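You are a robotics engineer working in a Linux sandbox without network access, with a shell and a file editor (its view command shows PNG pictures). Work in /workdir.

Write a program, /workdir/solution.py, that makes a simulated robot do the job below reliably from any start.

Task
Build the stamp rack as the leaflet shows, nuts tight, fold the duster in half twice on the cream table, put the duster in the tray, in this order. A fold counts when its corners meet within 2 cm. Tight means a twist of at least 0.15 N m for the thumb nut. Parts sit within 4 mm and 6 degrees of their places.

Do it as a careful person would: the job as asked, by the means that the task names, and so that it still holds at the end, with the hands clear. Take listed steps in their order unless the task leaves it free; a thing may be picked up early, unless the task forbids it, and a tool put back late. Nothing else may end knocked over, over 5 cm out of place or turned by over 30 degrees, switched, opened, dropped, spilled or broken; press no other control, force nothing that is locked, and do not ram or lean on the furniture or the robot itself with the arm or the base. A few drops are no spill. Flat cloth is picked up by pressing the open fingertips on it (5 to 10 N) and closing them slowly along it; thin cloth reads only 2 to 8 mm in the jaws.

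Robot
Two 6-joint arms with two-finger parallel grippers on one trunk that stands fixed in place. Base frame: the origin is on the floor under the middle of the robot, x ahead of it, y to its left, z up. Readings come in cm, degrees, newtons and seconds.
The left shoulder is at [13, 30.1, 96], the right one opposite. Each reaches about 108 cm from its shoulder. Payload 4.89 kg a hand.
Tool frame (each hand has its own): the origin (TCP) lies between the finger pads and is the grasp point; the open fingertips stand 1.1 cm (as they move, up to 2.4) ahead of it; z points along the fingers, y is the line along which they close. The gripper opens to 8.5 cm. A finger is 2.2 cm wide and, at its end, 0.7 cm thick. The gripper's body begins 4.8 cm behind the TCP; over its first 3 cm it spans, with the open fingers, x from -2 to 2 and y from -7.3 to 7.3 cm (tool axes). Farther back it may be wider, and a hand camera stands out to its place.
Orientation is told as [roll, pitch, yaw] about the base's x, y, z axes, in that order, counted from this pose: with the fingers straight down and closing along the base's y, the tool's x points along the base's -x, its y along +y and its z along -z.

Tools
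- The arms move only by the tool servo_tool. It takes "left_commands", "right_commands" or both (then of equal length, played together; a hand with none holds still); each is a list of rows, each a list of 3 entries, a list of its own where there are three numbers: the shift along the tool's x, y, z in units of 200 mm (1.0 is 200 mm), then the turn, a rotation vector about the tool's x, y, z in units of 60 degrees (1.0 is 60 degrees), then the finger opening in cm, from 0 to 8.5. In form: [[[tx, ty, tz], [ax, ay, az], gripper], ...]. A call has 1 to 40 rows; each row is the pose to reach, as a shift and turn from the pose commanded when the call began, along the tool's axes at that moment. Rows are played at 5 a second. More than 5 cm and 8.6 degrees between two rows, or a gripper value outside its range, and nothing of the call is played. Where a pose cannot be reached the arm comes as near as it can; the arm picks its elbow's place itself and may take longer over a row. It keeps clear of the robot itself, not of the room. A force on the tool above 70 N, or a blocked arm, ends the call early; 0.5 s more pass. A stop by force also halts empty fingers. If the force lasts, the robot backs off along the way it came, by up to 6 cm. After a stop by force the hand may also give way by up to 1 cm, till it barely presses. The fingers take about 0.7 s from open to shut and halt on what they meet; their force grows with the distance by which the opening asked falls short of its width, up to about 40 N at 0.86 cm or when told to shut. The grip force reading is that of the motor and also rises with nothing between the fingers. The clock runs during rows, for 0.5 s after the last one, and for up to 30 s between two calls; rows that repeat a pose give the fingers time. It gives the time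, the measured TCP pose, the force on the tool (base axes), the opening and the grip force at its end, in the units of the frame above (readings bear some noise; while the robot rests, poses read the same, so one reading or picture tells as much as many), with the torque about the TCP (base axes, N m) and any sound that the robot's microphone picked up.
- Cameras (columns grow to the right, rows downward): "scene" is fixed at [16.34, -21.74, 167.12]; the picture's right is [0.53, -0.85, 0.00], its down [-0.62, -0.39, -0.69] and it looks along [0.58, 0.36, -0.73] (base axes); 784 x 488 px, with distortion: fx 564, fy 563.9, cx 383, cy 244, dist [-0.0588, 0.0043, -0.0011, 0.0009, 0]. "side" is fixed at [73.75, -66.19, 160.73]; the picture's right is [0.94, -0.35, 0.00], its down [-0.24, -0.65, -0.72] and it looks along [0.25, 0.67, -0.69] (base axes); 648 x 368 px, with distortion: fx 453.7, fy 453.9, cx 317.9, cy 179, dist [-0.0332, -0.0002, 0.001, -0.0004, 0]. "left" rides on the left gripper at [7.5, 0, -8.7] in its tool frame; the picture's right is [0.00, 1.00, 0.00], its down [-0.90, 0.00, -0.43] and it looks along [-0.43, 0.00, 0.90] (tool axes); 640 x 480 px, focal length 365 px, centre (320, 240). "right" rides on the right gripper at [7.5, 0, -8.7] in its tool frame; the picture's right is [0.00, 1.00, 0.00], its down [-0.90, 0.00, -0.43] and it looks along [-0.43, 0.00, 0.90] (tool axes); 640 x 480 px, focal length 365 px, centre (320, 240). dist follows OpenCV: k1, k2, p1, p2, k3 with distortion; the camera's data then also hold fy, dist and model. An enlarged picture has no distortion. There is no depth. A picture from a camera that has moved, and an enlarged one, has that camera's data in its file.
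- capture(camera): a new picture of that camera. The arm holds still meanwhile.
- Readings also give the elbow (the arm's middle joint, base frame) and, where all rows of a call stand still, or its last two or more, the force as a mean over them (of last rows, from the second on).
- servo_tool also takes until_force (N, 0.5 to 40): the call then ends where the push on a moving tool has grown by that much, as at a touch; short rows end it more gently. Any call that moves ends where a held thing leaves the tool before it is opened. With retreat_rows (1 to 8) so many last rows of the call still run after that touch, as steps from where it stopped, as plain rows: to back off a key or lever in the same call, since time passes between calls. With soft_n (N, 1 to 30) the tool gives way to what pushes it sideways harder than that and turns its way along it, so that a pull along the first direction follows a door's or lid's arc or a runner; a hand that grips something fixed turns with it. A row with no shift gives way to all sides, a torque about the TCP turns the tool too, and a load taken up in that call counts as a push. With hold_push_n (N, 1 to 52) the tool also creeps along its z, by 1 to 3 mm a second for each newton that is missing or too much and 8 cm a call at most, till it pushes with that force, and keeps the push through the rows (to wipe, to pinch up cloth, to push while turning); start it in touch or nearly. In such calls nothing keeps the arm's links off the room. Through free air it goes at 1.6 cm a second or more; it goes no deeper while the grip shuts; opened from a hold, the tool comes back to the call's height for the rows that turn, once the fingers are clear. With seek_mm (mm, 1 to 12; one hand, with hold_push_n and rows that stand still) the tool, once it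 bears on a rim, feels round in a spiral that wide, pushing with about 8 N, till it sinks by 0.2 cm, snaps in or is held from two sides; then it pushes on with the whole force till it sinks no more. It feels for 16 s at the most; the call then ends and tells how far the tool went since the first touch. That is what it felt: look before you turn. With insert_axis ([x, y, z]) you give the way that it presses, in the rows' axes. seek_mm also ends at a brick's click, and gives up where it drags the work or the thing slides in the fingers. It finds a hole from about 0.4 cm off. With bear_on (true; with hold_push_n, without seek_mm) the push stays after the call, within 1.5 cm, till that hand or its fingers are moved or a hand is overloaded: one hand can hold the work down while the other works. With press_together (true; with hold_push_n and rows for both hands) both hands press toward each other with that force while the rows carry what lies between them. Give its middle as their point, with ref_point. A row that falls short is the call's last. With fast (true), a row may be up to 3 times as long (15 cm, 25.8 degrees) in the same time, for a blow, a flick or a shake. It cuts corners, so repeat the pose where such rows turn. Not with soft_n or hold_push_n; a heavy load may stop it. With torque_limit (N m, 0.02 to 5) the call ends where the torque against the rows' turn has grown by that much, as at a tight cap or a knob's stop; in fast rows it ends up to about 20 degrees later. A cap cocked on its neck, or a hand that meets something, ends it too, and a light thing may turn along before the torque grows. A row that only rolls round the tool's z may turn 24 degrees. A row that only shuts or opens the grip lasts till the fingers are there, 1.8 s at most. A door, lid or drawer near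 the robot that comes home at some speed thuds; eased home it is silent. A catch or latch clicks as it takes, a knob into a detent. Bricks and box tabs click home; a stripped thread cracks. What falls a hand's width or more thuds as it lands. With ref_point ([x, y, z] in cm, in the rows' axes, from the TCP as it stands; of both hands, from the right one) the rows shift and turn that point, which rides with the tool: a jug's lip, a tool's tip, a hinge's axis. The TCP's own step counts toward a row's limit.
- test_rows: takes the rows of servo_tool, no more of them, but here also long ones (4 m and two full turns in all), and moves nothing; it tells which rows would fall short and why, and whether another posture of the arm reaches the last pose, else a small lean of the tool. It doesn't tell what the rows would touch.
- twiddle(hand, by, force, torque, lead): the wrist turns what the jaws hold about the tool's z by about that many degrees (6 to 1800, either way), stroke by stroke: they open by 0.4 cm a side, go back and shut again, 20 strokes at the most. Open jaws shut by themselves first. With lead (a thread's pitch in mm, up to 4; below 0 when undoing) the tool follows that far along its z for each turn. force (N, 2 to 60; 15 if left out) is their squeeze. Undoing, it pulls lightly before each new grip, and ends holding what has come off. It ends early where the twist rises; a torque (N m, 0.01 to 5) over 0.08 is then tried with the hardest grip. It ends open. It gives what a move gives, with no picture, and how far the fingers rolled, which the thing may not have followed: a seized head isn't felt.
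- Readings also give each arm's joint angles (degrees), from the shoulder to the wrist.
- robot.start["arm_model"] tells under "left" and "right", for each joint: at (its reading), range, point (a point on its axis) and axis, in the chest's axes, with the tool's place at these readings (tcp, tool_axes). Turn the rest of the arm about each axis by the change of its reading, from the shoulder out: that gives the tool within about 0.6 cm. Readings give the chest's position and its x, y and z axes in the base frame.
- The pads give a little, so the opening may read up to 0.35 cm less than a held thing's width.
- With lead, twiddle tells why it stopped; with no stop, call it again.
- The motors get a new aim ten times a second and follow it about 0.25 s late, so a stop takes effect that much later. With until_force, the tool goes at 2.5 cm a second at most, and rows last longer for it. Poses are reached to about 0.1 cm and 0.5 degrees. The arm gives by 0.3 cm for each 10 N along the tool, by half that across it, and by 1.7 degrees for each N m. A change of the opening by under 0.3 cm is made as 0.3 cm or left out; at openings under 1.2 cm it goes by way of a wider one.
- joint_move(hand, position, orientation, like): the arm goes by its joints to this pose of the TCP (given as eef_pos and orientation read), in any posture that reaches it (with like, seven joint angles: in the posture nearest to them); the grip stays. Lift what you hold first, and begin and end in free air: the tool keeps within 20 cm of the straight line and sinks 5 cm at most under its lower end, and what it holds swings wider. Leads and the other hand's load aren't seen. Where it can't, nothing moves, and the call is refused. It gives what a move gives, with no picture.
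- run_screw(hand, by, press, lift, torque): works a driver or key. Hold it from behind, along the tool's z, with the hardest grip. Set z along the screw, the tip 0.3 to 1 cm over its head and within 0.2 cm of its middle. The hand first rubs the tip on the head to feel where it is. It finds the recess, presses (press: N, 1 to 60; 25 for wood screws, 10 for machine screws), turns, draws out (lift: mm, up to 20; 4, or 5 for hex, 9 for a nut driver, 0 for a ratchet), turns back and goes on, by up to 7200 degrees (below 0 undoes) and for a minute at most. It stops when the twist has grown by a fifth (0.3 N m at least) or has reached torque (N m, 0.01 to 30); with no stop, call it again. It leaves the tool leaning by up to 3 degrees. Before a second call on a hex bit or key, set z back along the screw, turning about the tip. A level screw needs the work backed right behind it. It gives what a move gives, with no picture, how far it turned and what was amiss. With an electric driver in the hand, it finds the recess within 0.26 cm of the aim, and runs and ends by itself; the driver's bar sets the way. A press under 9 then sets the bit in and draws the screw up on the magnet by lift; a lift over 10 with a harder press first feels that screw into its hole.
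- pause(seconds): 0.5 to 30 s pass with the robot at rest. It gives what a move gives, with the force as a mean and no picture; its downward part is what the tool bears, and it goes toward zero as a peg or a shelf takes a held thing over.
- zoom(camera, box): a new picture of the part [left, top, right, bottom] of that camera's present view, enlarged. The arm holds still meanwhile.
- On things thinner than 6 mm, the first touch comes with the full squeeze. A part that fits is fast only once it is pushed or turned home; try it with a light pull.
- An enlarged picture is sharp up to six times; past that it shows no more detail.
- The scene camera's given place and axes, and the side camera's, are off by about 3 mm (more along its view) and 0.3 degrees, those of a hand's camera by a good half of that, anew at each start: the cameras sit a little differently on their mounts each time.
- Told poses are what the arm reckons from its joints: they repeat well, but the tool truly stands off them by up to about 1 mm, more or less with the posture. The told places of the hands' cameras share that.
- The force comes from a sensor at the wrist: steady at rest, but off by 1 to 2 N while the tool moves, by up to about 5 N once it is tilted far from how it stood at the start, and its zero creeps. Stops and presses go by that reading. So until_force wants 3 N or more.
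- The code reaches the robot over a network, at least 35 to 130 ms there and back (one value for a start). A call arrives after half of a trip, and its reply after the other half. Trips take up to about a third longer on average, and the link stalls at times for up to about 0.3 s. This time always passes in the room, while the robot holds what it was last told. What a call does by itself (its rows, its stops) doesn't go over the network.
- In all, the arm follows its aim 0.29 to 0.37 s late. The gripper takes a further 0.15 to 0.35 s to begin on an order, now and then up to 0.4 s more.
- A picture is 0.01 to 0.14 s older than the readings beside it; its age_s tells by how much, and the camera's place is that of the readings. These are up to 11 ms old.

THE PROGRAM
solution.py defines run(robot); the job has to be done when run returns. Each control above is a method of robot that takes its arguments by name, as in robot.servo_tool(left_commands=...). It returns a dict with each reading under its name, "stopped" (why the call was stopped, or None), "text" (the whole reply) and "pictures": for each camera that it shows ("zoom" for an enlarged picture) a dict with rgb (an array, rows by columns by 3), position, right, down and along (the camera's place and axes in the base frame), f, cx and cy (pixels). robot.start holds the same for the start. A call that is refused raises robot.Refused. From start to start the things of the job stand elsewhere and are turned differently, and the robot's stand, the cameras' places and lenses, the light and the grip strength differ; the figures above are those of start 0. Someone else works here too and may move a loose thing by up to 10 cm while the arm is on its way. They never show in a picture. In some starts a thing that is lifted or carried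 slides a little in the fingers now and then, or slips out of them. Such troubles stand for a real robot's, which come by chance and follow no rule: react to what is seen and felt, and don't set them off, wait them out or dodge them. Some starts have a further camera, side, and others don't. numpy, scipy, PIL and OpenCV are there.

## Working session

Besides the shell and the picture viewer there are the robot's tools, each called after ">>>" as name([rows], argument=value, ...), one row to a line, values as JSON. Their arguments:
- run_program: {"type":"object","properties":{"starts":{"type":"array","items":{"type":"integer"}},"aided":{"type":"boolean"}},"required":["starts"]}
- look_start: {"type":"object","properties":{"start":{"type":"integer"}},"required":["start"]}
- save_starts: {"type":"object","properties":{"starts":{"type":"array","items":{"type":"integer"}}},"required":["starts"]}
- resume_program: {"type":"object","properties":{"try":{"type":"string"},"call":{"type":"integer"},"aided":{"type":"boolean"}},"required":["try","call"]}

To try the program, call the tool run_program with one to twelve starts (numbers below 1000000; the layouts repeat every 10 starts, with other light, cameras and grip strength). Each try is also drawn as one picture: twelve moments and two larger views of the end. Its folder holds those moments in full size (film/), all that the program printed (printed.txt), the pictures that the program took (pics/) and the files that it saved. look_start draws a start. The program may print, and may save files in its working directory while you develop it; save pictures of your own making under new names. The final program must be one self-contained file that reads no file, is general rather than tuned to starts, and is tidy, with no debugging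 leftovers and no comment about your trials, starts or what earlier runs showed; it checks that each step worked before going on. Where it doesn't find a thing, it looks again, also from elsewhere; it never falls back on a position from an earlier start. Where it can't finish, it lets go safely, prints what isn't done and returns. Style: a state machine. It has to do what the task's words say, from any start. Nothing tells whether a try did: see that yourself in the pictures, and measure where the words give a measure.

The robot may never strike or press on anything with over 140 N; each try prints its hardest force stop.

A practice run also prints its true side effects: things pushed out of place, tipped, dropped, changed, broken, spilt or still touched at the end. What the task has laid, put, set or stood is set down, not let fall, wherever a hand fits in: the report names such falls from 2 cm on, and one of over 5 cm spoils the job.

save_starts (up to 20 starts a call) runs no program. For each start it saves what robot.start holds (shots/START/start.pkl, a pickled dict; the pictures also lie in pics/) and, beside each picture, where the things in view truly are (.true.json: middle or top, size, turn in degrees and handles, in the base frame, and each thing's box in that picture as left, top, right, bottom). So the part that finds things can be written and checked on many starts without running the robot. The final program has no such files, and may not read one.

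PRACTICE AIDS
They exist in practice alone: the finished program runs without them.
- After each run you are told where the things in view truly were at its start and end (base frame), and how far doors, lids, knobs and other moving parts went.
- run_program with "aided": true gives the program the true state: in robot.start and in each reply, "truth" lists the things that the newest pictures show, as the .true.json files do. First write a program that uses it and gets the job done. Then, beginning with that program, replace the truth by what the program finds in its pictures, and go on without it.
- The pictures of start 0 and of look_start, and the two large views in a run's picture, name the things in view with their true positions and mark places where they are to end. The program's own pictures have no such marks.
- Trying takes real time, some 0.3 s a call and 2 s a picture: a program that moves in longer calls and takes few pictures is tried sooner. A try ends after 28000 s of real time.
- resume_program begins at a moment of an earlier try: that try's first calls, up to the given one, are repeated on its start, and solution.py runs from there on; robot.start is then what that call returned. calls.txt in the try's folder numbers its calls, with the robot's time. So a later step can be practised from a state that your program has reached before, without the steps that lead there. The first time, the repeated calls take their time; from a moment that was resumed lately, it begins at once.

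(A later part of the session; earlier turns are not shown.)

>>> run_program(starts=[70,71,72,73,74,75,76,77,78,79], aided=true)

```text
start 70: the program ran to its end; ended at 484 s after 164 calls; force stops 0; side effects: duster is still touched; picture: runs/028_start70/film.png
truly, at the start (base frame, cm): stamp rack base middle [90.6, 48.0, 75.1], turned -90.0 degrees; small ink pad middle [90.5, 68.0, 74.8], turned -90.0 degrees; rack post middle [81.5, 69.0, 80.0], turned -90.0 degrees; rack post middle [81.5, 51.0, 80.0], turned -90.0 degrees; slotted bar middle [67.5, 60.0, 76.9], turned -90.0 degrees; round stamp middle [80.5, 60.0, 78.5], turned -90.0 degrees; round stamp middle [73.7, 43.9, 76.9], turned -76.0 degrees; round stamp middle [80.5, 64.6, 78.5], turned -90.0 degrees; thumb nut middle [83.6, 73.4, 74.7], turned -115.0 degrees; thumb nut middle [62.2, 51.2, 74.7], turned -169.0 degrees; stamp knob middle [87.6, 62.7, 75.1], turned -34.0 degrees; stamp knob middle [74.0, 60.0, 76.7], turned 90.0 degrees; stamp knob middle [76.1, 52.8, 76.7], turned -120.0 degrees; duster middle [82.4, 24.0, 75.9], its own corners [[76.5, 17.2, 74.1], [73.1, 26.1, 75.0], [86.7, 27.1, 74.1], [90.4, 15.4, 74.1]], 32% lying open; cream table top [98.5, 29.0, 74.0], turned -90.0 degrees; duster tray top [82.2, -10.0, 74.4], turned -65.0 degrees
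truly, at the end (base frame, cm): stamp rack base middle [90.6, 48.0, 75.1], turned -90.0 degrees; small ink pad middle [90.5, 68.0, 74.8], turned -90.0 degrees; rack post middle [81.5, 69.0, 80.0], turned -90.0 degrees; rack post middle [81.5, 51.0, 80.0], turned -90.0 degrees; slotted bar middle [67.5, 60.0, 76.9], turned -90.0 degrees; round stamp middle [80.5, 60.0, 78.5], turned -90.0 degrees; round stamp middle [66.4, 84.1, 76.9], turned -79.0 degrees; round stamp middle [80.5, 64.6, 78.5], turned -90.0 degrees; thumb nut middle [83.6, 73.4, 74.7], turned -115.0 degrees; thumb nut middle [62.2, 51.2, 74.7], turned -169.0 degrees; stamp knob middle [87.6, 62.7, 75.1], turned -34.0 degrees; stamp knob middle [74.0, 60.0, 76.7], turned 90.0 degrees; stamp knob middle [76.1, 52.8, 76.7], turned -120.0 degrees; duster middle [73.9, 15.0, 106.0], its own corners [[74.8, 13.4, 88.8], [75.8, 21.0, 119.0], [73.1, 17.8, 122.5], [78.9, 9.3, 89.6]], 11% lying open; cream table top [98.5, 29.0, 74.0], turned -90.0 degrees; duster tray top [82.2, -10.0, 74.4], turned -65.0 degrees
[80 220s] >> trails [(30.4, 3, 5), (27.1, 4, 0), (29.4, 2, 4), (26.3, 6, 1)]
[92 259s] >> trails [(31.2, 3, 3)]
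[122 352s] >> trails [(35.6, 4, 1)]
[138 396s] >> the doubled duster does not show its two free corners
[142 405s] >> view 434 42.7x18.4 [14.5 20.7 23.  32.3 33.4 42.9]
[164 484s] >> LIMIT
[164 484s] >> END real 1358 pics 31

start 71: the program ran to its end; ended at 482 s after 179 calls; force stops 0; side effects: duster is still touched; picture: runs/028_start71/film.png
truly, at the start (base frame, cm): stamp rack base middle [95.4, 47.2, 75.1], turned -90.0 degrees; small ink pad middle [97.6, 65.9, 74.8], turned -70.0 degrees; rack post middle [86.5, 64.0, 80.0], turned -90.0 degrees; rack post middle [86.5, 46.0, 80.0], turned -90.0 degrees; slotted bar middle [72.5, 55.0, 76.9], turned -90.0 degrees; round stamp middle [85.5, 55.0, 78.5], turned -90.0 degrees; round stamp middle [78.8, 63.8, 78.5], turned 44.0 degrees; round stamp middle [85.5, 59.6, 78.5], turned -90.0 degrees; thumb nut middle [74.1, 39.8, 74.7], turned 69.0 degrees; thumb nut middle [85.4, 39.1, 74.7], turned -44.0 degrees; stamp knob middle [97.0, 71.2, 75.1], turned 21.0 degrees; stamp knob middle [79.0, 55.0, 76.7], turned 90.0 degrees; stamp knob middle [65.2, 52.0, 75.1], turned -142.0 degrees; duster middle [83.2, 11.2, 75.8], its own corners [[77.2, 2.0, 74.1], [75.5, 13.2, 75.9], [88.6, 15.6, 74.1], [93.4, 7.1, 74.4]], 29% lying open; cream table top [103.5, 24.0, 74.0], turned -90.0 degrees; duster tray top [81.7, -15.4, 74.4], turned -84.0 degrees
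truly, at the end (base frame, cm): stamp rack base middle [95.4, 47.2, 75.1], turned -90.0 degrees; small ink pad middle [97.6, 65.9, 74.8], turned -70.0 degrees; rack post middle [86.5, 64.0, 80.0], turned -90.0 degrees; rack post middle [86.5, 46.0, 80.0], turned -90.0 degrees; slotted bar middle [72.5, 55.0, 76.9], turned -90.0 degrees; round stamp middle [85.5, 55.0, 78.5], turned -90.0 degrees; round stamp middle [78.8, 63.8, 78.5], turned 44.0 degrees; round stamp middle [85.5, 59.6, 78.5], turned -90.0 degrees; thumb nut middle [71.4, 78.8, 74.7], turned -15.0 degrees; thumb nut middle [75.4, 78.8, 74.7], turned -136.0 degrees; stamp knob middle [97.0, 71.2, 75.1], turned 21.0 degrees; stamp knob middle [79.0, 55.0, 76.7], turned 90.0 degrees; stamp knob middle [65.2, 52.0, 75.1], turned -142.0 degrees; duster middle [59.3, 20.8, 72.7], its own corners [[61.4, 35.1, 60.6], [60.2, 4.0, 63.1], [58.9, 3.5, 82.9], [57.6, 34.7, 77.0]], 15% lying open; cream table top [103.5, 24.0, 74.0], turned -90.0 degrees; duster tray top [81.7, -15.4, 74.4], turned -84.0 degrees
[68 176s] >> the doubled duster does not show its two free corners
[72 185s] >> view 493 40.3x20.5 [ 8.6 23.  23.4 30.9 33.7 37.5]
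[83 221s] >> trails [(31.6, 3, 2)]
[116 311s] >> view 585 34.8x21.1 [15.7 18.  33.5 34.8 37.9 38.1]
[133 356s] >> view 692 34.8x23.8 [16.1 23.7 33.8 35.4 39.6 39.9]
[150 404s] >> view 599 33.7x20.0 [14.5 15.4 29.7 33.1 34.  36.8]
[167 449s] >> view 590 32.4x20.0 [14.8 17.  29.7 29.8 32.8 34.4]
[179 482s] >> LIMIT
[179 482s] >> END real 1375 pics 35

start 72: the program ran to its end; ended at 441 s after 177 calls; force stops 0; side effects: none; picture: runs/028_start72/film.png
truly, at the start (base frame, cm): stamp rack base middle [94.9, 41.6, 75.1], turned -91.0 degrees; small ink pad middle [89.6, 62.4, 74.8], turned -101.0 degrees; rack post middle [81.5, 64.0, 80.0], turned -90.0 degrees; rack post middle [81.5, 46.0, 80.0], turned -90.0 degrees; slotted bar middle [67.5, 55.0, 76.9], turned -90.0 degrees; round stamp middle [80.5, 55.0, 78.5], turned -90.0 degrees; round stamp middle [86.8, 53.0, 75.4], turned -180.0 degrees; round stamp middle [80.5, 59.6, 78.5], turned -90.0 degrees; thumb nut middle [71.3, 68.7, 75.2], turned 179.0 degrees; thumb nut middle [88.4, 72.0, 74.7], turned -73.0 degrees; stamp knob middle [76.8, 43.4, 76.7], turned 3.0 degrees; stamp knob middle [74.0, 55.0, 76.7], turned 90.0 degrees; stamp knob middle [60.2, 53.9, 75.1], turned 81.0 degrees; duster middle [86.0, 9.7, 76.0], its own corners [[78.9, 2.6, 74.1], [79.4, 14.1, 76.5], [92.1, 12.5, 74.1], [92.6, 1.4, 74.2]], 29% lying open; cream table top [98.5, 24.0, 74.0], turned -90.0 degrees; duster tray top [77.7, -13.9, 74.4], turned -51.0 degrees
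truly, at the end (base frame, cm): stamp rack base middle [94.9, 41.6, 75.1], turned -91.0 degrees; small ink pad middle [89.6, 62.4, 74.8], turned -101.0 degrees; rack post middle [81.5, 64.0, 80.0], turned -90.0 degrees; rack post middle [81.5, 46.0, 80.0], turned -90.0 degrees; slotted bar middle [67.5, 55.0, 76.9], turned -90.0 degrees; round stamp middle [80.5, 55.0, 78.5], turned -90.0 degrees; round stamp middle [86.8, 53.0, 75.4], turned -180.0 degrees; round stamp middle [80.5, 59.6, 78.5], turned -90.0 degrees; thumb nut middle [71.3, 68.7, 75.2], turned 179.0 degrees; thumb nut middle [88.4, 72.0, 74.7], turned -73.0 degrees; stamp knob middle [77.5, 41.8, 75.2], turned -1.0 degrees; stamp knob middle [74.0, 55.0, 76.7], turned 90.0 degrees; stamp knob middle [60.2, 53.9, 75.1], turned 81.0 degrees; duster middle [77.3, -13.7, 75.2], its own corners [[74.3, -25.0, 75.1], [76.3, -24.4, 74.6], [78.2, -21.9, 75.0], [85.1, -19.1, 75.1]], 33% lying open; cream table top [98.5, 24.0, 74.0], turned -90.0 degrees; duster tray top [78.4, -14.6, 74.4], turned -54.0 degrees
[108 299s] >> view 697 35.4x21.4 [16.5 18.8 33.8 35.2 38.4 39. ]
[125 341s] >> fold1 511 35.8x17.6 [ 4.1 11.7 33.3 34.6 35.  37.3]
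[131 355s] >> end 2 2.20 0.36
[138 368s] >> fold2 293 18.4x17.9 [ 2.9  3.3  5.9  6.4  9.2 12. ]
[144 381s] >> end 4 2.20 0.29
[156 403s] >> end 4 1.30 0.40
[168 424s] >> end 4 0.00 0.40
[177 441s] >> tray 276 18.2x17.4 [ 2.1  3.2  5.   7.4 10.3 12.3]
[177 441s] >> END real 1158 pics 43

start 73: the program ran to its end; ended at 486 s after 165 calls; force stops 0; side effects: duster is still touched; picture: runs/028_start73/film.png
truly, at the start (base frame, cm): stamp rack base middle [98.6, 39.3, 75.1], turned -97.0 degrees; small ink pad middle [95.9, 57.0, 74.8], turned -95.0 degrees; rack post middle [86.5, 59.0, 80.0], turned -90.0 degrees; rack post middle [86.5, 41.0, 80.0], turned -90.0 degrees; slotted bar middle [72.5, 50.0, 76.9], turned -90.0 degrees; round stamp middle [85.5, 50.0, 78.5], turned -90.0 degrees; round stamp middle [75.9, 35.8, 76.9], turned -66.0 degrees; round stamp middle [85.5, 54.6, 78.5], turned -90.0 degrees; thumb nut middle [88.6, 34.5, 74.7], turned 10.0 degrees; thumb nut middle [79.2, 63.9, 75.2], turned -6.0 degrees; stamp knob middle [82.5, 31.0, 75.1], turned 129.0 degrees; stamp knob middle [79.0, 50.0, 76.7], turned 90.0 degrees; stamp knob middle [94.5, 63.5, 75.1], turned 15.0 degrees; duster middle [92.5, 12.8, 75.7], its own corners [[87.4, 2.7, 74.1], [84.5, 14.2, 76.2], [95.0, 18.3, 74.1], [104.7, 8.1, 74.5]], 36% lying open; cream table top [103.5, 19.0, 74.0], turned -90.0 degrees; duster tray top [85.1, -16.9, 74.4], turned -79.0 degrees
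truly, at the end (base frame, cm): stamp rack base middle [98.6, 39.3, 75.1], turned -97.0 degrees; small ink pad middle [95.9, 57.0, 74.8], turned -95.0 degrees; rack post middle [86.5, 59.0, 80.0], turned -90.0 degrees; rack post middle [86.5, 41.0, 80.0], turned -90.0 degrees; slotted bar middle [72.5, 50.0, 76.9], turned -90.0 degrees; round stamp middle [85.5, 50.0, 78.5], turned -90.0 degrees; round stamp middle [71.3, 73.8, 76.9], turned -154.0 degrees; round stamp middle [85.5, 54.6, 78.5], turned -90.0 degrees; thumb nut middle [75.6, 74.0, 74.7], turned -73.0 degrees; thumb nut middle [79.2, 63.9, 75.2], turned -6.0 degrees; stamp knob middle [79.6, 73.9, 75.1], turned 126.0 degrees; stamp knob middle [79.0, 50.0, 76.7], turned 90.0 degrees; stamp knob middle [94.5, 63.5, 75.1], turned 15.0 degrees; duster middle [77.8, 25.3, 77.2], its own corners [[78.6, 43.3, 87.2], [84.2, 18.4, 74.1], [71.4, 5.7, 76.4], [82.3, 30.1, 74.8]], 34% lying open; cream table top [103.5, 19.0, 74.0], turned -90.0 degrees; duster tray top [85.4, -17.5, 74.4], turned -79.0 degrees
[86 239s] >> trails [(19.4, 2, 1), (24.8, 2, 1), (19.5, 3, 8), (19.1, 8, 1)]
[102 288s] >> the duster's corner is no longer where it was
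[104 293s] >> view 226 24.5x13.3 [ 6.1  7.9  9.9 12.9 13.2 18.1]
[129 377s] >> trails [(30.8, 8, 0), (33.1, 4, 0)]
[145 423s] >> the doubled duster does not show its two free corners
[149 431s] >> view 467 43.2x18.2 [13.4 21.1 22.9 32.4 32.7 43.5]
[160 470s] >> trails [(35.1, 4, 1)]
[165 486s] >> LIMIT
[165 486s] >> END real 1460 pics 32

start 74: the program ran to its end; ended at 480 s after 166 calls; force stops 0; side effects: none; picture: runs/028_start74/film.png
truly, at the start (base frame, cm): stamp rack base middle [95.8, 41.4, 75.1], turned -93.0 degrees; small ink pad middle [98.2, 61.9, 74.8], turned -83.0 degrees; rack post middle [86.5, 59.0, 80.0], turned -90.0 degrees; rack post middle [86.5, 41.0, 80.0], turned -90.0 degrees; slotted bar middle [72.5, 50.0, 76.9], turned -90.0 degrees; round stamp middle [85.5, 50.0, 78.5], turned -90.0 degrees; round stamp middle [99.4, 65.4, 76.4], turned 156.0 degrees; round stamp middle [85.5, 54.6, 78.5], turned -90.0 degrees; thumb nut middle [82.4, 41.0, 76.3], turned 107.0 degrees; thumb nut middle [64.9, 44.5, 74.7], turned -92.0 degrees; stamp knob middle [87.4, 36.5, 75.1], turned -120.0 degrees; stamp knob middle [79.0, 50.0, 76.7], turned 90.0 degrees; stamp knob middle [72.8, 29.5, 75.2], turned -137.0 degrees; duster middle [86.4, 9.7, 75.6], its own corners [[81.6, 0.6, 74.1], [77.9, 10.7, 74.1], [91.4, 14.9, 74.1], [97.9, 7.7, 74.4]], 33% lying open; cream table top [103.5, 19.0, 74.0], turned -90.0 degrees; duster tray top [86.6, -19.5, 74.4], turned -107.0 degrees
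truly, at the end (base frame, cm): stamp rack base middle [95.8, 41.4, 75.1], turned -93.0 degrees; small ink pad middle [98.2, 61.9, 74.8], turned -83.0 degrees; rack post middle [86.5, 59.0, 80.0], turned -90.0 degrees; rack post middle [86.5, 41.0, 80.0], turned -90.0 degrees; slotted bar middle [72.5, 50.0, 76.9], turned -90.0 degrees; round stamp middle [85.5, 50.0, 78.5], turned -90.0 degrees; round stamp middle [99.4, 65.4, 76.4], turned 156.0 degrees; round stamp middle [85.5, 54.6, 78.5], turned -90.0 degrees; thumb nut middle [82.4, 41.0, 76.3], turned 107.0 degrees; thumb nut middle [64.9, 44.5, 74.7], turned -92.0 degrees; stamp knob middle [71.2, 73.6, 75.1], turned 138.0 degrees; stamp knob middle [79.0, 50.0, 76.7], turned 90.0 degrees; stamp knob middle [73.8, 72.6, 75.2], turned -164.0 degrees; duster middle [78.1, 16.6, 74.5], its own corners [[84.3, -1.1, 76.3], [82.3, 31.7, 74.3], [67.1, 25.8, 74.3], [69.1, 5.5, 77.7]], 60% lying open; cream table top [103.5, 19.0, 74.0], turned -90.0 degrees; duster tray top [86.6, -19.5, 74.4], turned -107.0 degrees
[85 237s] >> trails [(25.5, 11, 0), (28.7, 2, 4), (27.5, 2, 1), (26.9, 3, 5)]
[88 244s] >> the duster's corner is no longer where it was
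[90 249s] >> view 300 24.5x17.7 [ 7.2  9.4 14.1 15.1 21.2 21.4]
[132 392s] >> trails [(22.4, 8, 1), (31.0, 3, 0), (31.3, 5, 1)]
[165 477s] >> view 509 32.3x20.1 [16.3 16.6 20.7 29.5 32.  32.9]
[166 480s] >> LIMIT
[166 480s] >> END real 1317 pics 31

start 75: the program ran to its end; ended at 481 s after 183 calls; force stops 0; side effects: none; picture: runs/028_start75/film.png
truly, at the start (base frame, cm): stamp rack base middle [91.3, 39.4, 75.1], turned -89.0 degrees; small ink pad middle [92.0, 58.9, 74.8], turned -76.0 degrees; rack post middle [81.5, 59.0, 80.0], turned -90.0 degrees; rack post middle [81.5, 41.0, 80.0], turned -90.0 degrees; slotted bar middle [67.5, 50.0, 76.9], turned -90.0 degrees; round stamp middle [80.5, 50.0, 78.5], turned -90.0 degrees; round stamp middle [85.2, 36.6, 75.6], turned -54.0 degrees; round stamp middle [80.5, 54.6, 78.5], turned -90.0 degrees; thumb nut middle [73.3, 64.3, 74.7], turned 36.0 degrees; thumb nut middle [95.7, 61.8, 74.7], turned -127.0 degrees; stamp knob middle [74.6, 31.4, 75.1], turned 179.0 degrees; stamp knob middle [74.0, 50.0, 76.7], turned 90.0 degrees; stamp knob middle [90.6, 52.9, 75.1], turned 164.0 degrees; duster middle [81.3, 7.0, 75.7], its own corners [[70.6, 1.3, 74.1], [73.6, 13.3, 75.0], [87.1, 8.0, 74.1], [81.7, -0.1, 76.6]], 34% lying open; cream table top [98.5, 19.0, 74.0], turned -90.0 degrees; duster tray top [78.1, -20.2, 74.4], turned -84.0 degrees
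truly, at the end (base frame, cm): stamp rack base middle [92.1, 39.6, 75.1], turned -88.0 degrees; small ink pad middle [92.0, 58.9, 74.8], turned -76.0 degrees; rack post middle [81.5, 59.0, 80.0], turned -90.0 degrees; rack post middle [81.5, 41.0, 80.0], turned -90.0 degrees; slotted bar middle [67.5, 50.0, 76.9], turned -90.0 degrees; round stamp middle [80.5, 50.0, 78.5], turned -90.0 degrees; round stamp middle [85.3, 37.7, 75.6], turned -42.0 degrees; round stamp middle [80.5, 54.6, 78.5], turned -90.0 degrees; thumb nut middle [73.3, 64.3, 74.7], turned 36.0 degrees; thumb nut middle [95.7, 61.8, 74.7], turned -127.0 degrees; stamp knob middle [70.4, 73.9, 75.1], turned 178.0 degrees; stamp knob middle [74.0, 50.0, 76.7], turned 90.0 degrees; stamp knob middle [90.6, 52.9, 75.1], turned 164.0 degrees; duster middle [73.2, 13.9, 74.5], its own corners [[78.5, 30.5, 79.0], [81.9, -1.9, 75.7], [64.1, -4.6, 74.1], [62.8, 23.0, 74.4]], 72% lying open; cream table top [98.5, 19.0, 74.0], turned -90.0 degrees; duster tray top [78.1, -20.2, 74.4], turned -84.0 degrees
[36 80s] >> trails [(33.4, 4, 0)]
[66 170s] >> trails [(33.5, 3, 0)]
[99 258s] >> view 602 33.5x21.3 [17.1 18.  29.6 33.4 35.3 36.7]
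[116 301s] >> view 582 31.6x19.9 [13.3 14.9 27.9 29.  30.7 32.6]
[133 345s] >> view 568 31.2x21.4 [16.  17.2 28.7 28.9 32.4 34.1]
[150 388s] >> view 572 29.7x26.0 [16.1 23.4 25.7 27.8 28.6 37. ]
[167 435s] >> view 581 32.8x19.7 [13.9 16.3 29.3 30.3 31.9 34.8]
[183 481s] >> LIMIT
[183 481s] >> END real 1412 pics 36

start 76: the program ran to its end; ended at 484 s after 174 calls; force stops 0; side effects: duster is still touched; picture: runs/028_start76/film.png
truly, at the start (base frame, cm): stamp rack base middle [92.4, 40.3, 75.1], turned -77.0 degrees; small ink pad middle [91.9, 64.5, 74.8], turned -65.0 degrees; rack post middle [81.5, 64.0, 80.0], turned -90.0 degrees; rack post middle [81.5, 46.0, 80.0], turned -90.0 degrees; slotted bar middle [67.5, 55.0, 76.9], turned -90.0 degrees; round stamp middle [80.5, 55.0, 78.5], turned -90.0 degrees; round stamp middle [69.5, 72.3, 76.9], turned 36.0 degrees; round stamp middle [80.5, 59.6, 78.5], turned -90.0 degrees; thumb nut middle [75.0, 64.5, 76.3], turned 90.0 degrees; thumb nut middle [77.7, 35.4, 74.7], turned -25.0 degrees; stamp knob middle [76.5, 72.7, 75.1], turned 9.0 degrees; stamp knob middle [74.0, 55.0, 76.7], turned 90.0 degrees; stamp knob middle [90.6, 69.9, 75.2], turned -154.0 degrees; duster middle [83.9, 16.7, 75.8], its own corners [[79.1, 6.0, 74.1], [74.8, 15.0, 74.7], [89.9, 22.7, 74.1], [93.0, 15.7, 74.1]], 31% lying open; cream table top [98.5, 24.0, 74.0], turned -90.0 degrees; duster tray top [78.1, -15.1, 74.4], turned -103.0 degrees
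truly, at the end (base frame, cm): stamp rack base middle [92.4, 40.3, 75.1], turned -77.0 degrees; small ink pad middle [91.9, 64.5, 74.8], turned -65.0 degrees; rack post middle [81.5, 64.0, 80.0], turned -90.0 degrees; rack post middle [81.5, 46.0, 80.0], turned -90.0 degrees; slotted bar middle [67.5, 55.0, 76.9], turned -90.0 degrees; round stamp middle [80.5, 55.0, 78.5], turned -90.0 degrees; round stamp middle [69.5, 72.3, 76.9], turned 36.0 degrees; round stamp middle [80.5, 59.6, 78.5], turned -90.0 degrees; thumb nut middle [75.0, 64.5, 76.3], turned 90.0 degrees; thumb nut middle [66.6, 79.1, 74.7], turned -21.0 degrees; stamp knob middle [76.5, 72.7, 75.1], turned 9.0 degrees; stamp knob middle [74.0, 55.0, 76.7], turned 90.0 degrees; stamp knob middle [90.6, 69.9, 75.2], turned -154.0 degrees; duster middle [75.8, 21.5, 74.5], its own corners [[82.4, 3.4, 74.9], [81.5, 37.4, 76.7], [66.1, 39.9, 74.2], [65.3, 4.4, 74.1]], 73% lying open; cream table top [98.5, 24.0, 74.0], turned -90.0 degrees; duster tray top [78.1, -15.1, 74.4], turned -103.0 degrees
[77 217s] >> trails [(18.7, 6, 0), (27.6, 3, 3), (23.4, 4, 1), (34.0, 2, 0)]
[110 309s] >> view 703 35.0x24.2 [16.7 24.4 32.7 35.4 39.5 39.6]
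[127 355s] >> view 626 35.2x20.4 [14.8 14.9 33.5 35.3 36.1 38.8]
[144 400s] >> view 635 35.6x20.0 [14.4 14.5 32.9 35.4 36.2 38. ]
[161 446s] >> view 658 35.1x21.1 [14.6 14.9 33.1 35.5 35.7 38.9]
[174 484s] >> LIMIT
[174 484s] >> END real 1412 pics 34

start 77: the program ran to its end; ended at 486 s after 174 calls; force stops 0; side effects: duster is still touched; picture: runs/028_start77/film.png
truly, at the start (base frame, cm): stamp rack base middle [91.1, 51.8, 75.1], turned -93.0 degrees; small ink pad middle [90.8, 69.1, 74.8], turned -94.0 degrees; rack post middle [81.5, 69.0, 80.0], turned -90.0 degrees; rack post middle [81.5, 51.0, 80.0], turned -90.0 degrees; slotted bar middle [67.5, 60.0, 76.9], turned -90.0 degrees; round stamp middle [80.5, 60.0, 78.5], turned -90.0 degrees; round stamp middle [61.3, 59.9, 76.9], turned 66.0 degrees; round stamp middle [80.5, 64.6, 78.5], turned -90.0 degrees; thumb nut middle [93.1, 76.1, 74.7], turned 141.0 degrees; thumb nut middle [82.5, 54.9, 76.3], turned 74.0 degrees; stamp knob middle [78.8, 43.3, 75.1], turned 36.0 degrees; stamp knob middle [74.0, 60.0, 76.7], turned 90.0 degrees; stamp knob middle [77.8, 77.2, 75.1], turned -104.0 degrees; duster middle [85.2, 24.9, 75.8], its own corners [[79.4, 17.8, 74.1], [76.5, 26.5, 74.6], [91.5, 30.0, 74.1], [90.5, 14.0, 74.1]], 33% lying open; cream table top [98.5, 29.0, 74.0], turned -90.0 degrees; duster tray top [80.0, -9.5, 74.4], turned -87.0 degrees
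truly, at the end (base frame, cm): stamp rack base middle [91.1, 51.8, 75.1], turned -93.0 degrees; small ink pad middle [90.8, 69.1, 74.8], turned -94.0 degrees; rack post middle [81.5, 69.0, 80.0], turned -90.0 degrees; rack post middle [81.5, 51.0, 80.0], turned -90.0 degrees; slotted bar middle [67.5, 60.0, 76.9], turned -90.0 degrees; round stamp middle [80.5, 60.0, 78.5], turned -90.0 degrees; round stamp middle [61.3, 59.9, 76.9], turned 66.0 degrees; round stamp middle [80.5, 64.6, 78.5], turned -90.0 degrees; thumb nut middle [93.1, 76.1, 74.7], turned 141.0 degrees; thumb nut middle [82.5, 54.9, 76.3], turned 74.0 degrees; stamp knob middle [66.6, 84.1, 75.1], turned 33.0 degrees; stamp knob middle [74.0, 60.0, 76.7], turned 90.0 degrees; stamp knob middle [77.8, 77.2, 75.1], turned -104.0 degrees; duster middle [77.1, 26.2, 74.4], its own corners [[82.5, 5.1, 75.8], [64.6, 31.8, 75.4], [81.9, 47.9, 75.2], [66.1, 18.5, 75.6]], 55% lying open; cream table top [98.5, 29.0, 74.0], turned -90.0 degrees; duster tray top [80.0, -9.5, 74.4], turned -87.0 degrees
[76 208s] >> trails [(24.3, 6, 1), (28.5, 2, 2), (27.2, 3, 1), (32.4, 2, 1)]
[109 298s] >> view 625 34.9x20.2 [15.7 16.  33.8 34.9 37.1 38.5]
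[119 323s] >> the duster slipped out of the fingers
[123 332s] >> view 174 17.1x12.9 [ 6.5  6.6  7.9  9.  10.2 14.3]
[149 420s] >> trails [(25.8, 7, 0), (34.7, 4, 1)]
[165 462s] >> the doubled duster does not show its two free corners
[169 469s] >> view 470 43.3x18.1 [12.8 22.4 23.7 32.8 33.1 43.1]
[174 486s] >> LIMIT
[174 486s] >> END real 1416 pics 34

start 78: the program ran to its end; ended at 482 s after 183 calls; force stops 0; side effects: duster is still touched; picture: runs/028_start78/film.png
truly, at the start (base frame, cm): stamp rack base middle [94.6, 53.1, 75.1], turned -90.0 degrees; small ink pad middle [90.1, 70.1, 74.8], turned -88.0 degrees; rack post middle [81.5, 74.0, 80.0], turned -90.0 degrees; rack post middle [81.5, 56.0, 80.0], turned -90.0 degrees; slotted bar middle [67.5, 65.0, 76.9], turned -90.0 degrees; round stamp middle [80.5, 65.0, 78.5], turned -90.0 degrees; round stamp middle [76.0, 50.6, 76.9], turned -86.0 degrees; round stamp middle [80.5, 69.6, 78.5], turned -90.0 degrees; thumb nut middle [91.9, 79.8, 74.7], turned -64.0 degrees; thumb nut middle [60.9, 66.4, 74.7], turned 48.0 degrees; stamp knob middle [68.1, 79.3, 75.1], turned 76.0 degrees; stamp knob middle [74.0, 65.0, 76.7], turned 90.0 degrees; stamp knob middle [84.4, 82.6, 75.1], turned -4.0 degrees; duster middle [78.7, 22.1, 76.0], its own corners [[72.4, 18.0, 74.1], [71.4, 27.4, 75.8], [83.4, 24.0, 74.1], [86.2, 13.7, 74.1]], 31% lying open; cream table top [98.5, 34.0, 74.0], turned -90.0 degrees; duster tray top [76.2, -5.1, 74.4], turned -70.0 degrees
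truly, at the end (base frame, cm): stamp rack base middle [94.6, 53.1, 75.1], turned -90.0 degrees; small ink pad middle [90.1, 70.1, 74.8], turned -88.0 degrees; rack post middle [81.5, 74.0, 80.0], turned -90.0 degrees; rack post middle [81.5, 56.0, 80.0], turned -90.0 degrees; slotted bar middle [67.5, 65.0, 76.9], turned -90.0 degrees; round stamp middle [80.5, 65.0, 78.5], turned -90.0 degrees; round stamp middle [66.5, 88.8, 76.9], turned -173.0 degrees; round stamp middle [80.5, 69.6, 78.5], turned -90.0 degrees; thumb nut middle [91.9, 79.8, 74.7], turned -64.0 degrees; thumb nut middle [60.9, 66.4, 74.7], turned 48.0 degrees; stamp knob middle [68.1, 79.3, 75.1], turned 76.0 degrees; stamp knob middle [74.0, 65.0, 76.7], turned 90.0 degrees; stamp knob middle [84.4, 82.6, 75.1], turned -4.0 degrees; duster middle [54.4, 31.2, 72.0], its own corners [[51.1, 47.0, 61.3], [53.8, 14.7, 62.8], [53.6, 14.8, 82.6], [52.0, 46.9, 81.4]], 16% lying open; cream table top [98.5, 34.0, 74.0], turned -90.0 degrees; duster tray top [76.4, -5.3, 74.4], turned -71.0 degrees
[45 110s] >> trails [(25.4, 9, 1), (31.6, 1, 2)]
[78 191s] >> view 539 32.2x21.9 [19.  20.6 22.2 29.3 31.3 36.1]
[95 235s] >> view 515 28.9x21.8 [14.3 18.1 21.2 22.3 24.6 29.2]
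[112 274s] >> view 472 27.7x20.6 [14.3 17.5 19.9 22.3 26.  26.7]
[124 315s] >> trails [(33.1, 3, 1)]
[154 401s] >> trails [(32.1, 4, 1)]
[183 482s] >> LIMIT
[183 482s] >> END real 1493 pics 36

start 79: the program ran to its end; ended at 482 s after 153 calls; force stops 0; side effects: duster is still touched; picture: runs/028_start79/film.png
truly, at the start (base frame, cm): stamp rack base middle [93.0, 42.6, 75.1], turned -104.0 degrees; small ink pad middle [90.2, 64.2, 74.8], turned -74.0 degrees; rack post middle [81.5, 64.0, 80.0], turned -90.0 degrees; rack post middle [81.5, 46.0, 80.0], turned -90.0 degrees; slotted bar middle [67.5, 55.0, 76.9], turned -90.0 degrees; round stamp middle [80.5, 55.0, 78.5], turned -90.0 degrees; round stamp middle [74.0, 39.4, 76.9], turned 53.0 degrees; round stamp middle [80.5, 59.6, 78.5], turned -90.0 degrees; thumb nut middle [77.6, 65.6, 76.3], turned 49.0 degrees; thumb nut middle [88.7, 73.3, 74.7], turned 46.0 degrees; stamp knob middle [81.2, 37.2, 75.1], turned 55.0 degrees; stamp knob middle [74.0, 55.0, 76.7], turned 90.0 degrees; stamp knob middle [99.5, 67.4, 75.1], turned -52.0 degrees; duster middle [86.3, 14.2, 75.4], its own corners [[81.3, 7.6, 74.1], [78.2, 16.0, 76.4], [91.8, 19.6, 74.1], [96.5, 11.1, 74.1]], 32% lying open; cream table top [98.5, 24.0, 74.0], turned -90.0 degrees; duster tray top [81.6, -14.4, 74.4], turned -73.0 degrees
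truly, at the end (base frame, cm): stamp rack base middle [93.0, 42.6, 75.1], turned -104.0 degrees; small ink pad middle [90.2, 64.2, 74.8], turned -74.0 degrees; rack post middle [81.5, 64.0, 80.0], turned -90.0 degrees; rack post middle [81.5, 46.0, 80.0], turned -90.0 degrees; slotted bar middle [67.5, 55.0, 76.9], turned -90.0 degrees; round stamp middle [80.5, 55.0, 78.5], turned -90.0 degrees; round stamp middle [66.7, 79.2, 76.9], turned -33.0 degrees; round stamp middle [80.5, 59.6, 78.5], turned -90.0 degrees; thumb nut middle [77.6, 65.6, 76.3], turned 49.0 degrees; thumb nut middle [88.7, 73.3, 74.7], turned 46.0 degrees; stamp knob middle [72.1, 78.8, 75.2], turned 85.0 degrees; stamp knob middle [74.0, 55.0, 76.7], turned 90.0 degrees; stamp knob middle [99.5, 67.4, 75.1], turned -52.0 degrees; duster middle [71.9, 31.0, 76.9], its own corners [[82.1, 25.8, 74.1], [73.5, 46.0, 88.3], [72.3, 34.4, 74.1], [70.8, 16.3, 75.1]], 44% lying open; cream table top [98.5, 24.0, 74.0], turned -90.0 degrees; duster tray top [81.6, -14.4, 74.4], turned -73.0 degrees
[80 239s] >> trails [(25.9, 10, 0), (29.3, 5, 1), (27.9, 8, 1), (31.5, 2, 0)]
[80 239s] >> the hand cannot get at the duster there
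[84 248s] >> view 358 36.6x16.7 [12.4 13.2 19.5 23.2 30.6 36. ]
[143 444s] >> trails [(29.8, 3, 1), (26.3, 4, 4), (28.9, 7, 0), (31.0, 4, 3)]
[153 482s] >> LIMIT
[153 482s] >> END real 1338 pics 28
```

```bash
cd /workdir && export PYTHONPATH=$PYTHONPATH:/workdir && rm -f tmp/a.png && python3 cs.py -10 028_71:top 028_72:top 028_75:top 028_76:top 028_77:top
```

```text
(no output)
```

View /workdir/tmp/a.png

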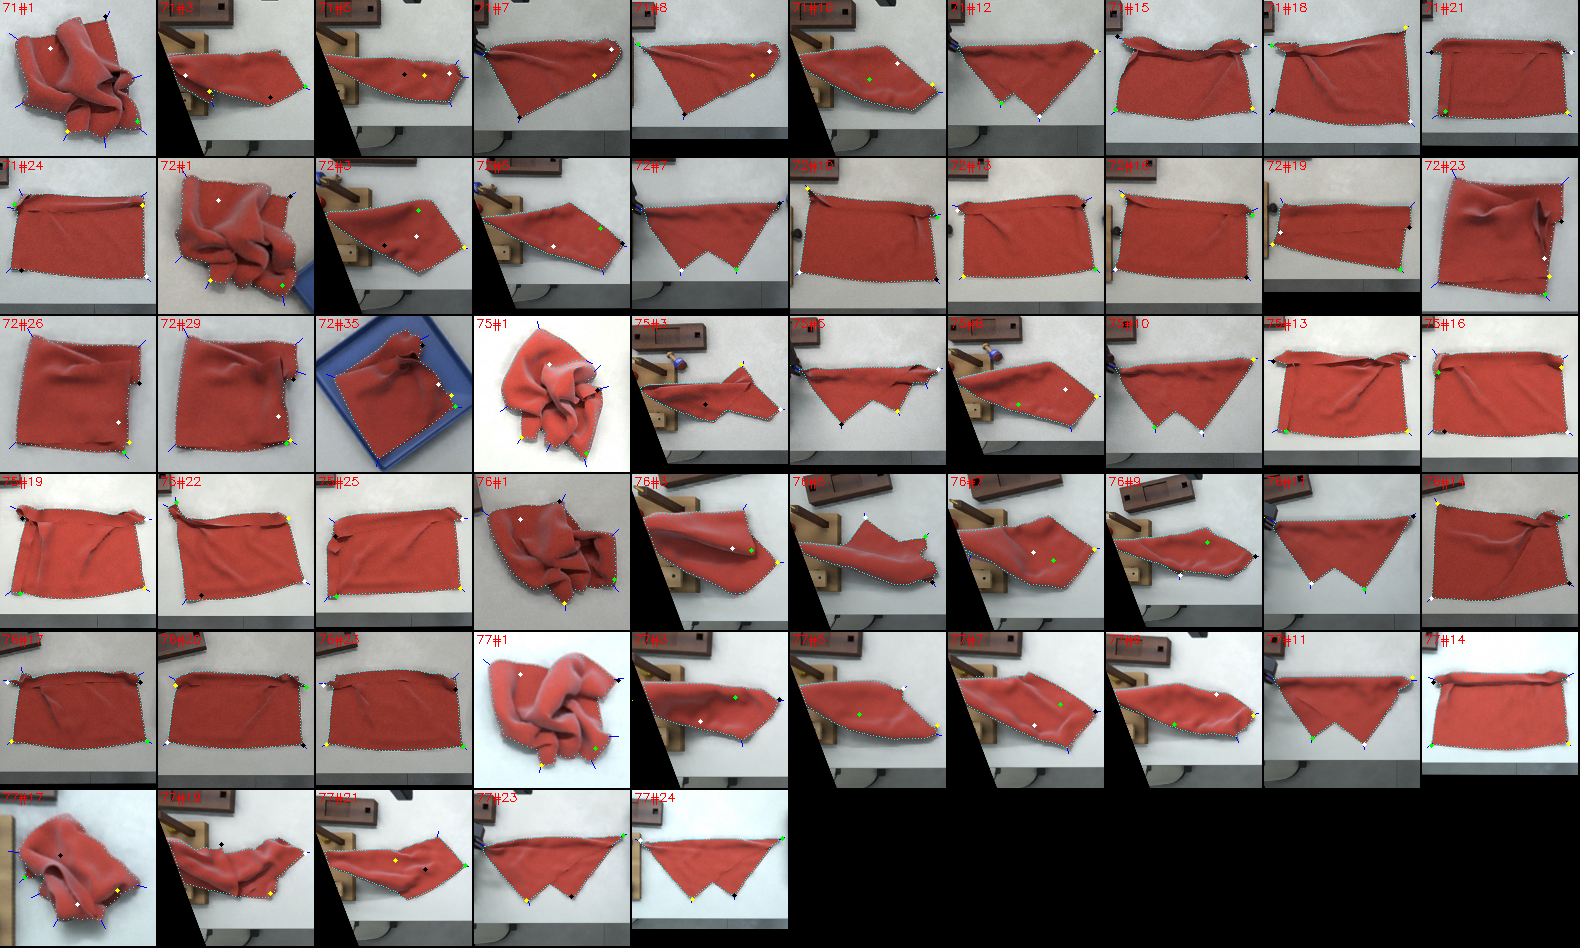

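```bash
cd /workdir && export PYTHONPATH=$PYTHONPATH:/workdir && rm -f tmp/a.png && python3 cs.py -10 028_70:top 028_73:top 028_74:top 028_78:top 028_79:top; grep -h "last\|hems\|taut" runs/028_start7[1267]/log.txt | tr '\n' ';' | cut -c1-2500
```

```text
[60 156s] taut 35.66 2.95 35.17;[62 159s] last 20.00;[91 250s] taut 37.41 3.00 36.91;[93 253s] last 20.00;[100 270s] hems 4.00 134.30;[108 291s] taut 27.56 3.15 27.03;[110 293s] last 24;[125 333s] taut 27.91 2.85 27.43;[127 338s] last 24;[142 382s] taut 29.44 2.35 29.05;[144 387s] last 20.50;[159 429s] taut 25.94 1.95 25.61;[161 432s] last 24;[176 473s] taut 27.23 2.20 26.87;[178 478s] last 24;[49 138s] taut 39.24 3.25 38.69;[51 142s] last 18.00;[58 159s] hems 3.63 94.66;[66 184s] taut 28.92 2.10 28.57;[68 188s] last 24;[83 230s] taut 30.67 2.55 30.25;[85 234s] last 24;[100 276s] taut 30.59 2.45 30.18;[102 280s] last 24;[117 321s] taut 32.41 2.75 31.95;[119 325s] last 17;[85 244s] taut 40.33 3.80 39.69;[87 248s] last 22.50;[94 265s] hems 3.59 57.01;[102 287s] taut 28.20 3.20 27.67;[104 291s] last 23.50;[119 334s] taut 28.35 3.05 27.84;[121 338s] last 23.50;[136 379s] taut 29.42 2.90 28.94;[138 383s] last 23.50;[153 425s] taut 29.86 2.50 29.44;[155 429s] last 23.00;[170 471s] taut 29.50 2.90 29.02;[172 475s] last 23.00;[84 230s] taut 38.06 1.50 37.81;[86 235s] last 20.50;[93 251s] hems 5.06 147.72;[101 276s] taut 29.46 2.15 29.11;[103 280s] last 20.50;[118 322s] taut 30.18 0.00 30.18;[157 442s] taut 39.83 3.10 39.31;[159 445s] last 20.50;
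```

View /workdir/tmp/a.png

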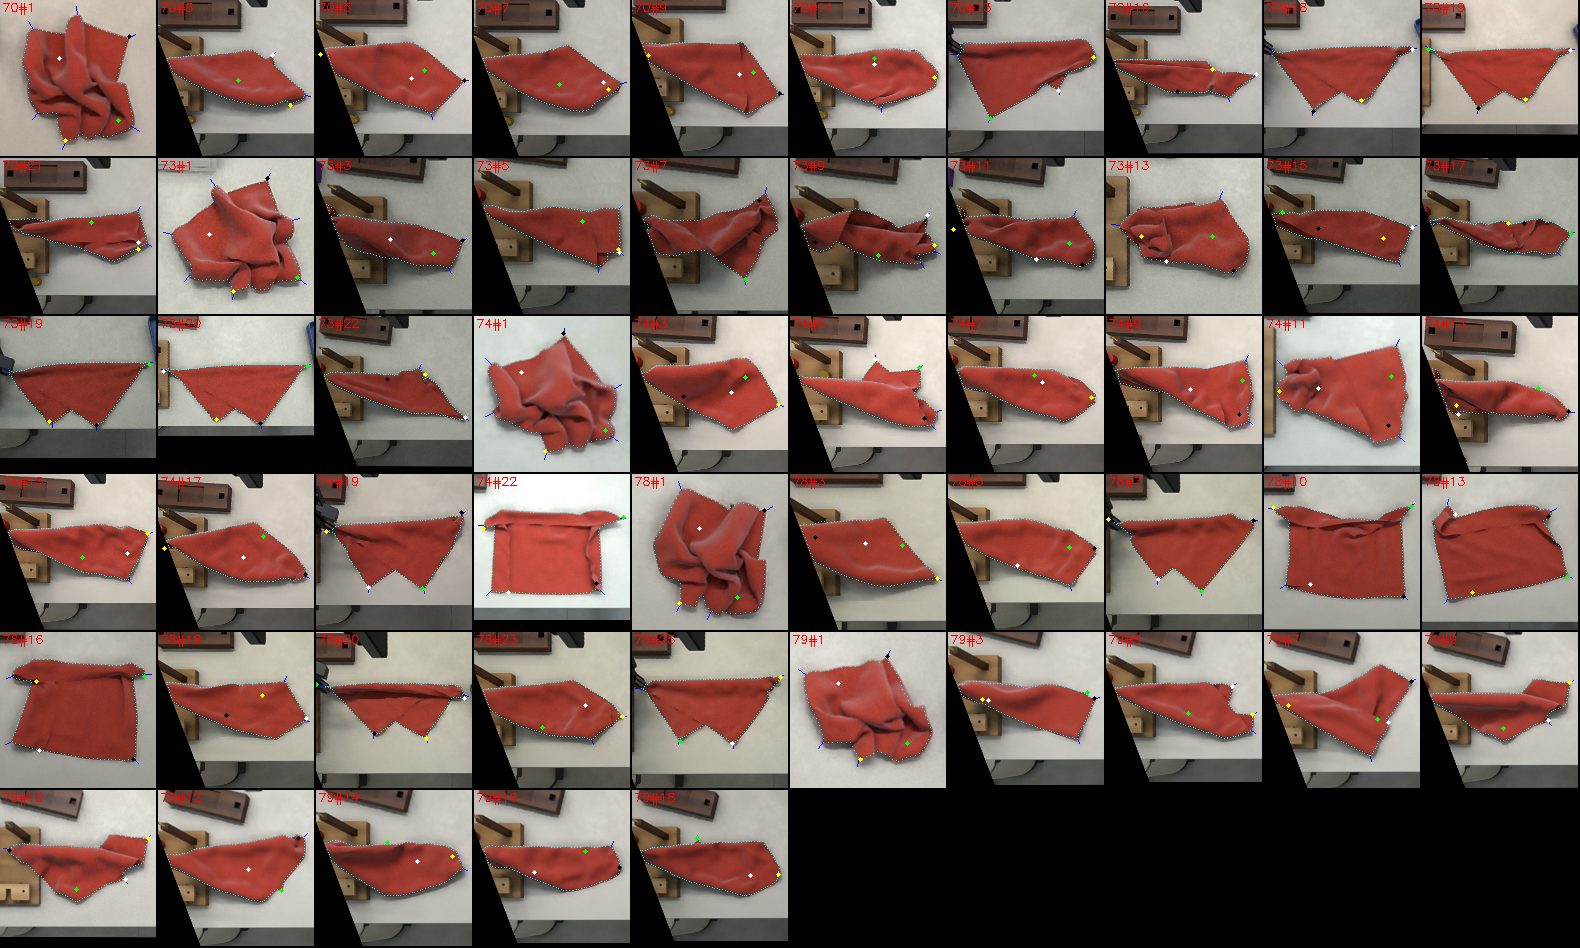

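```bash
cd /workdir && export PYTHONPATH=$PYTHONPATH:/workdir && rm -f tmp/a.png && python3 cs.py -4 028_76:14,17,20 028_72:13,16,19 028_77:14 028_71:18
```

```text
(no output)
```

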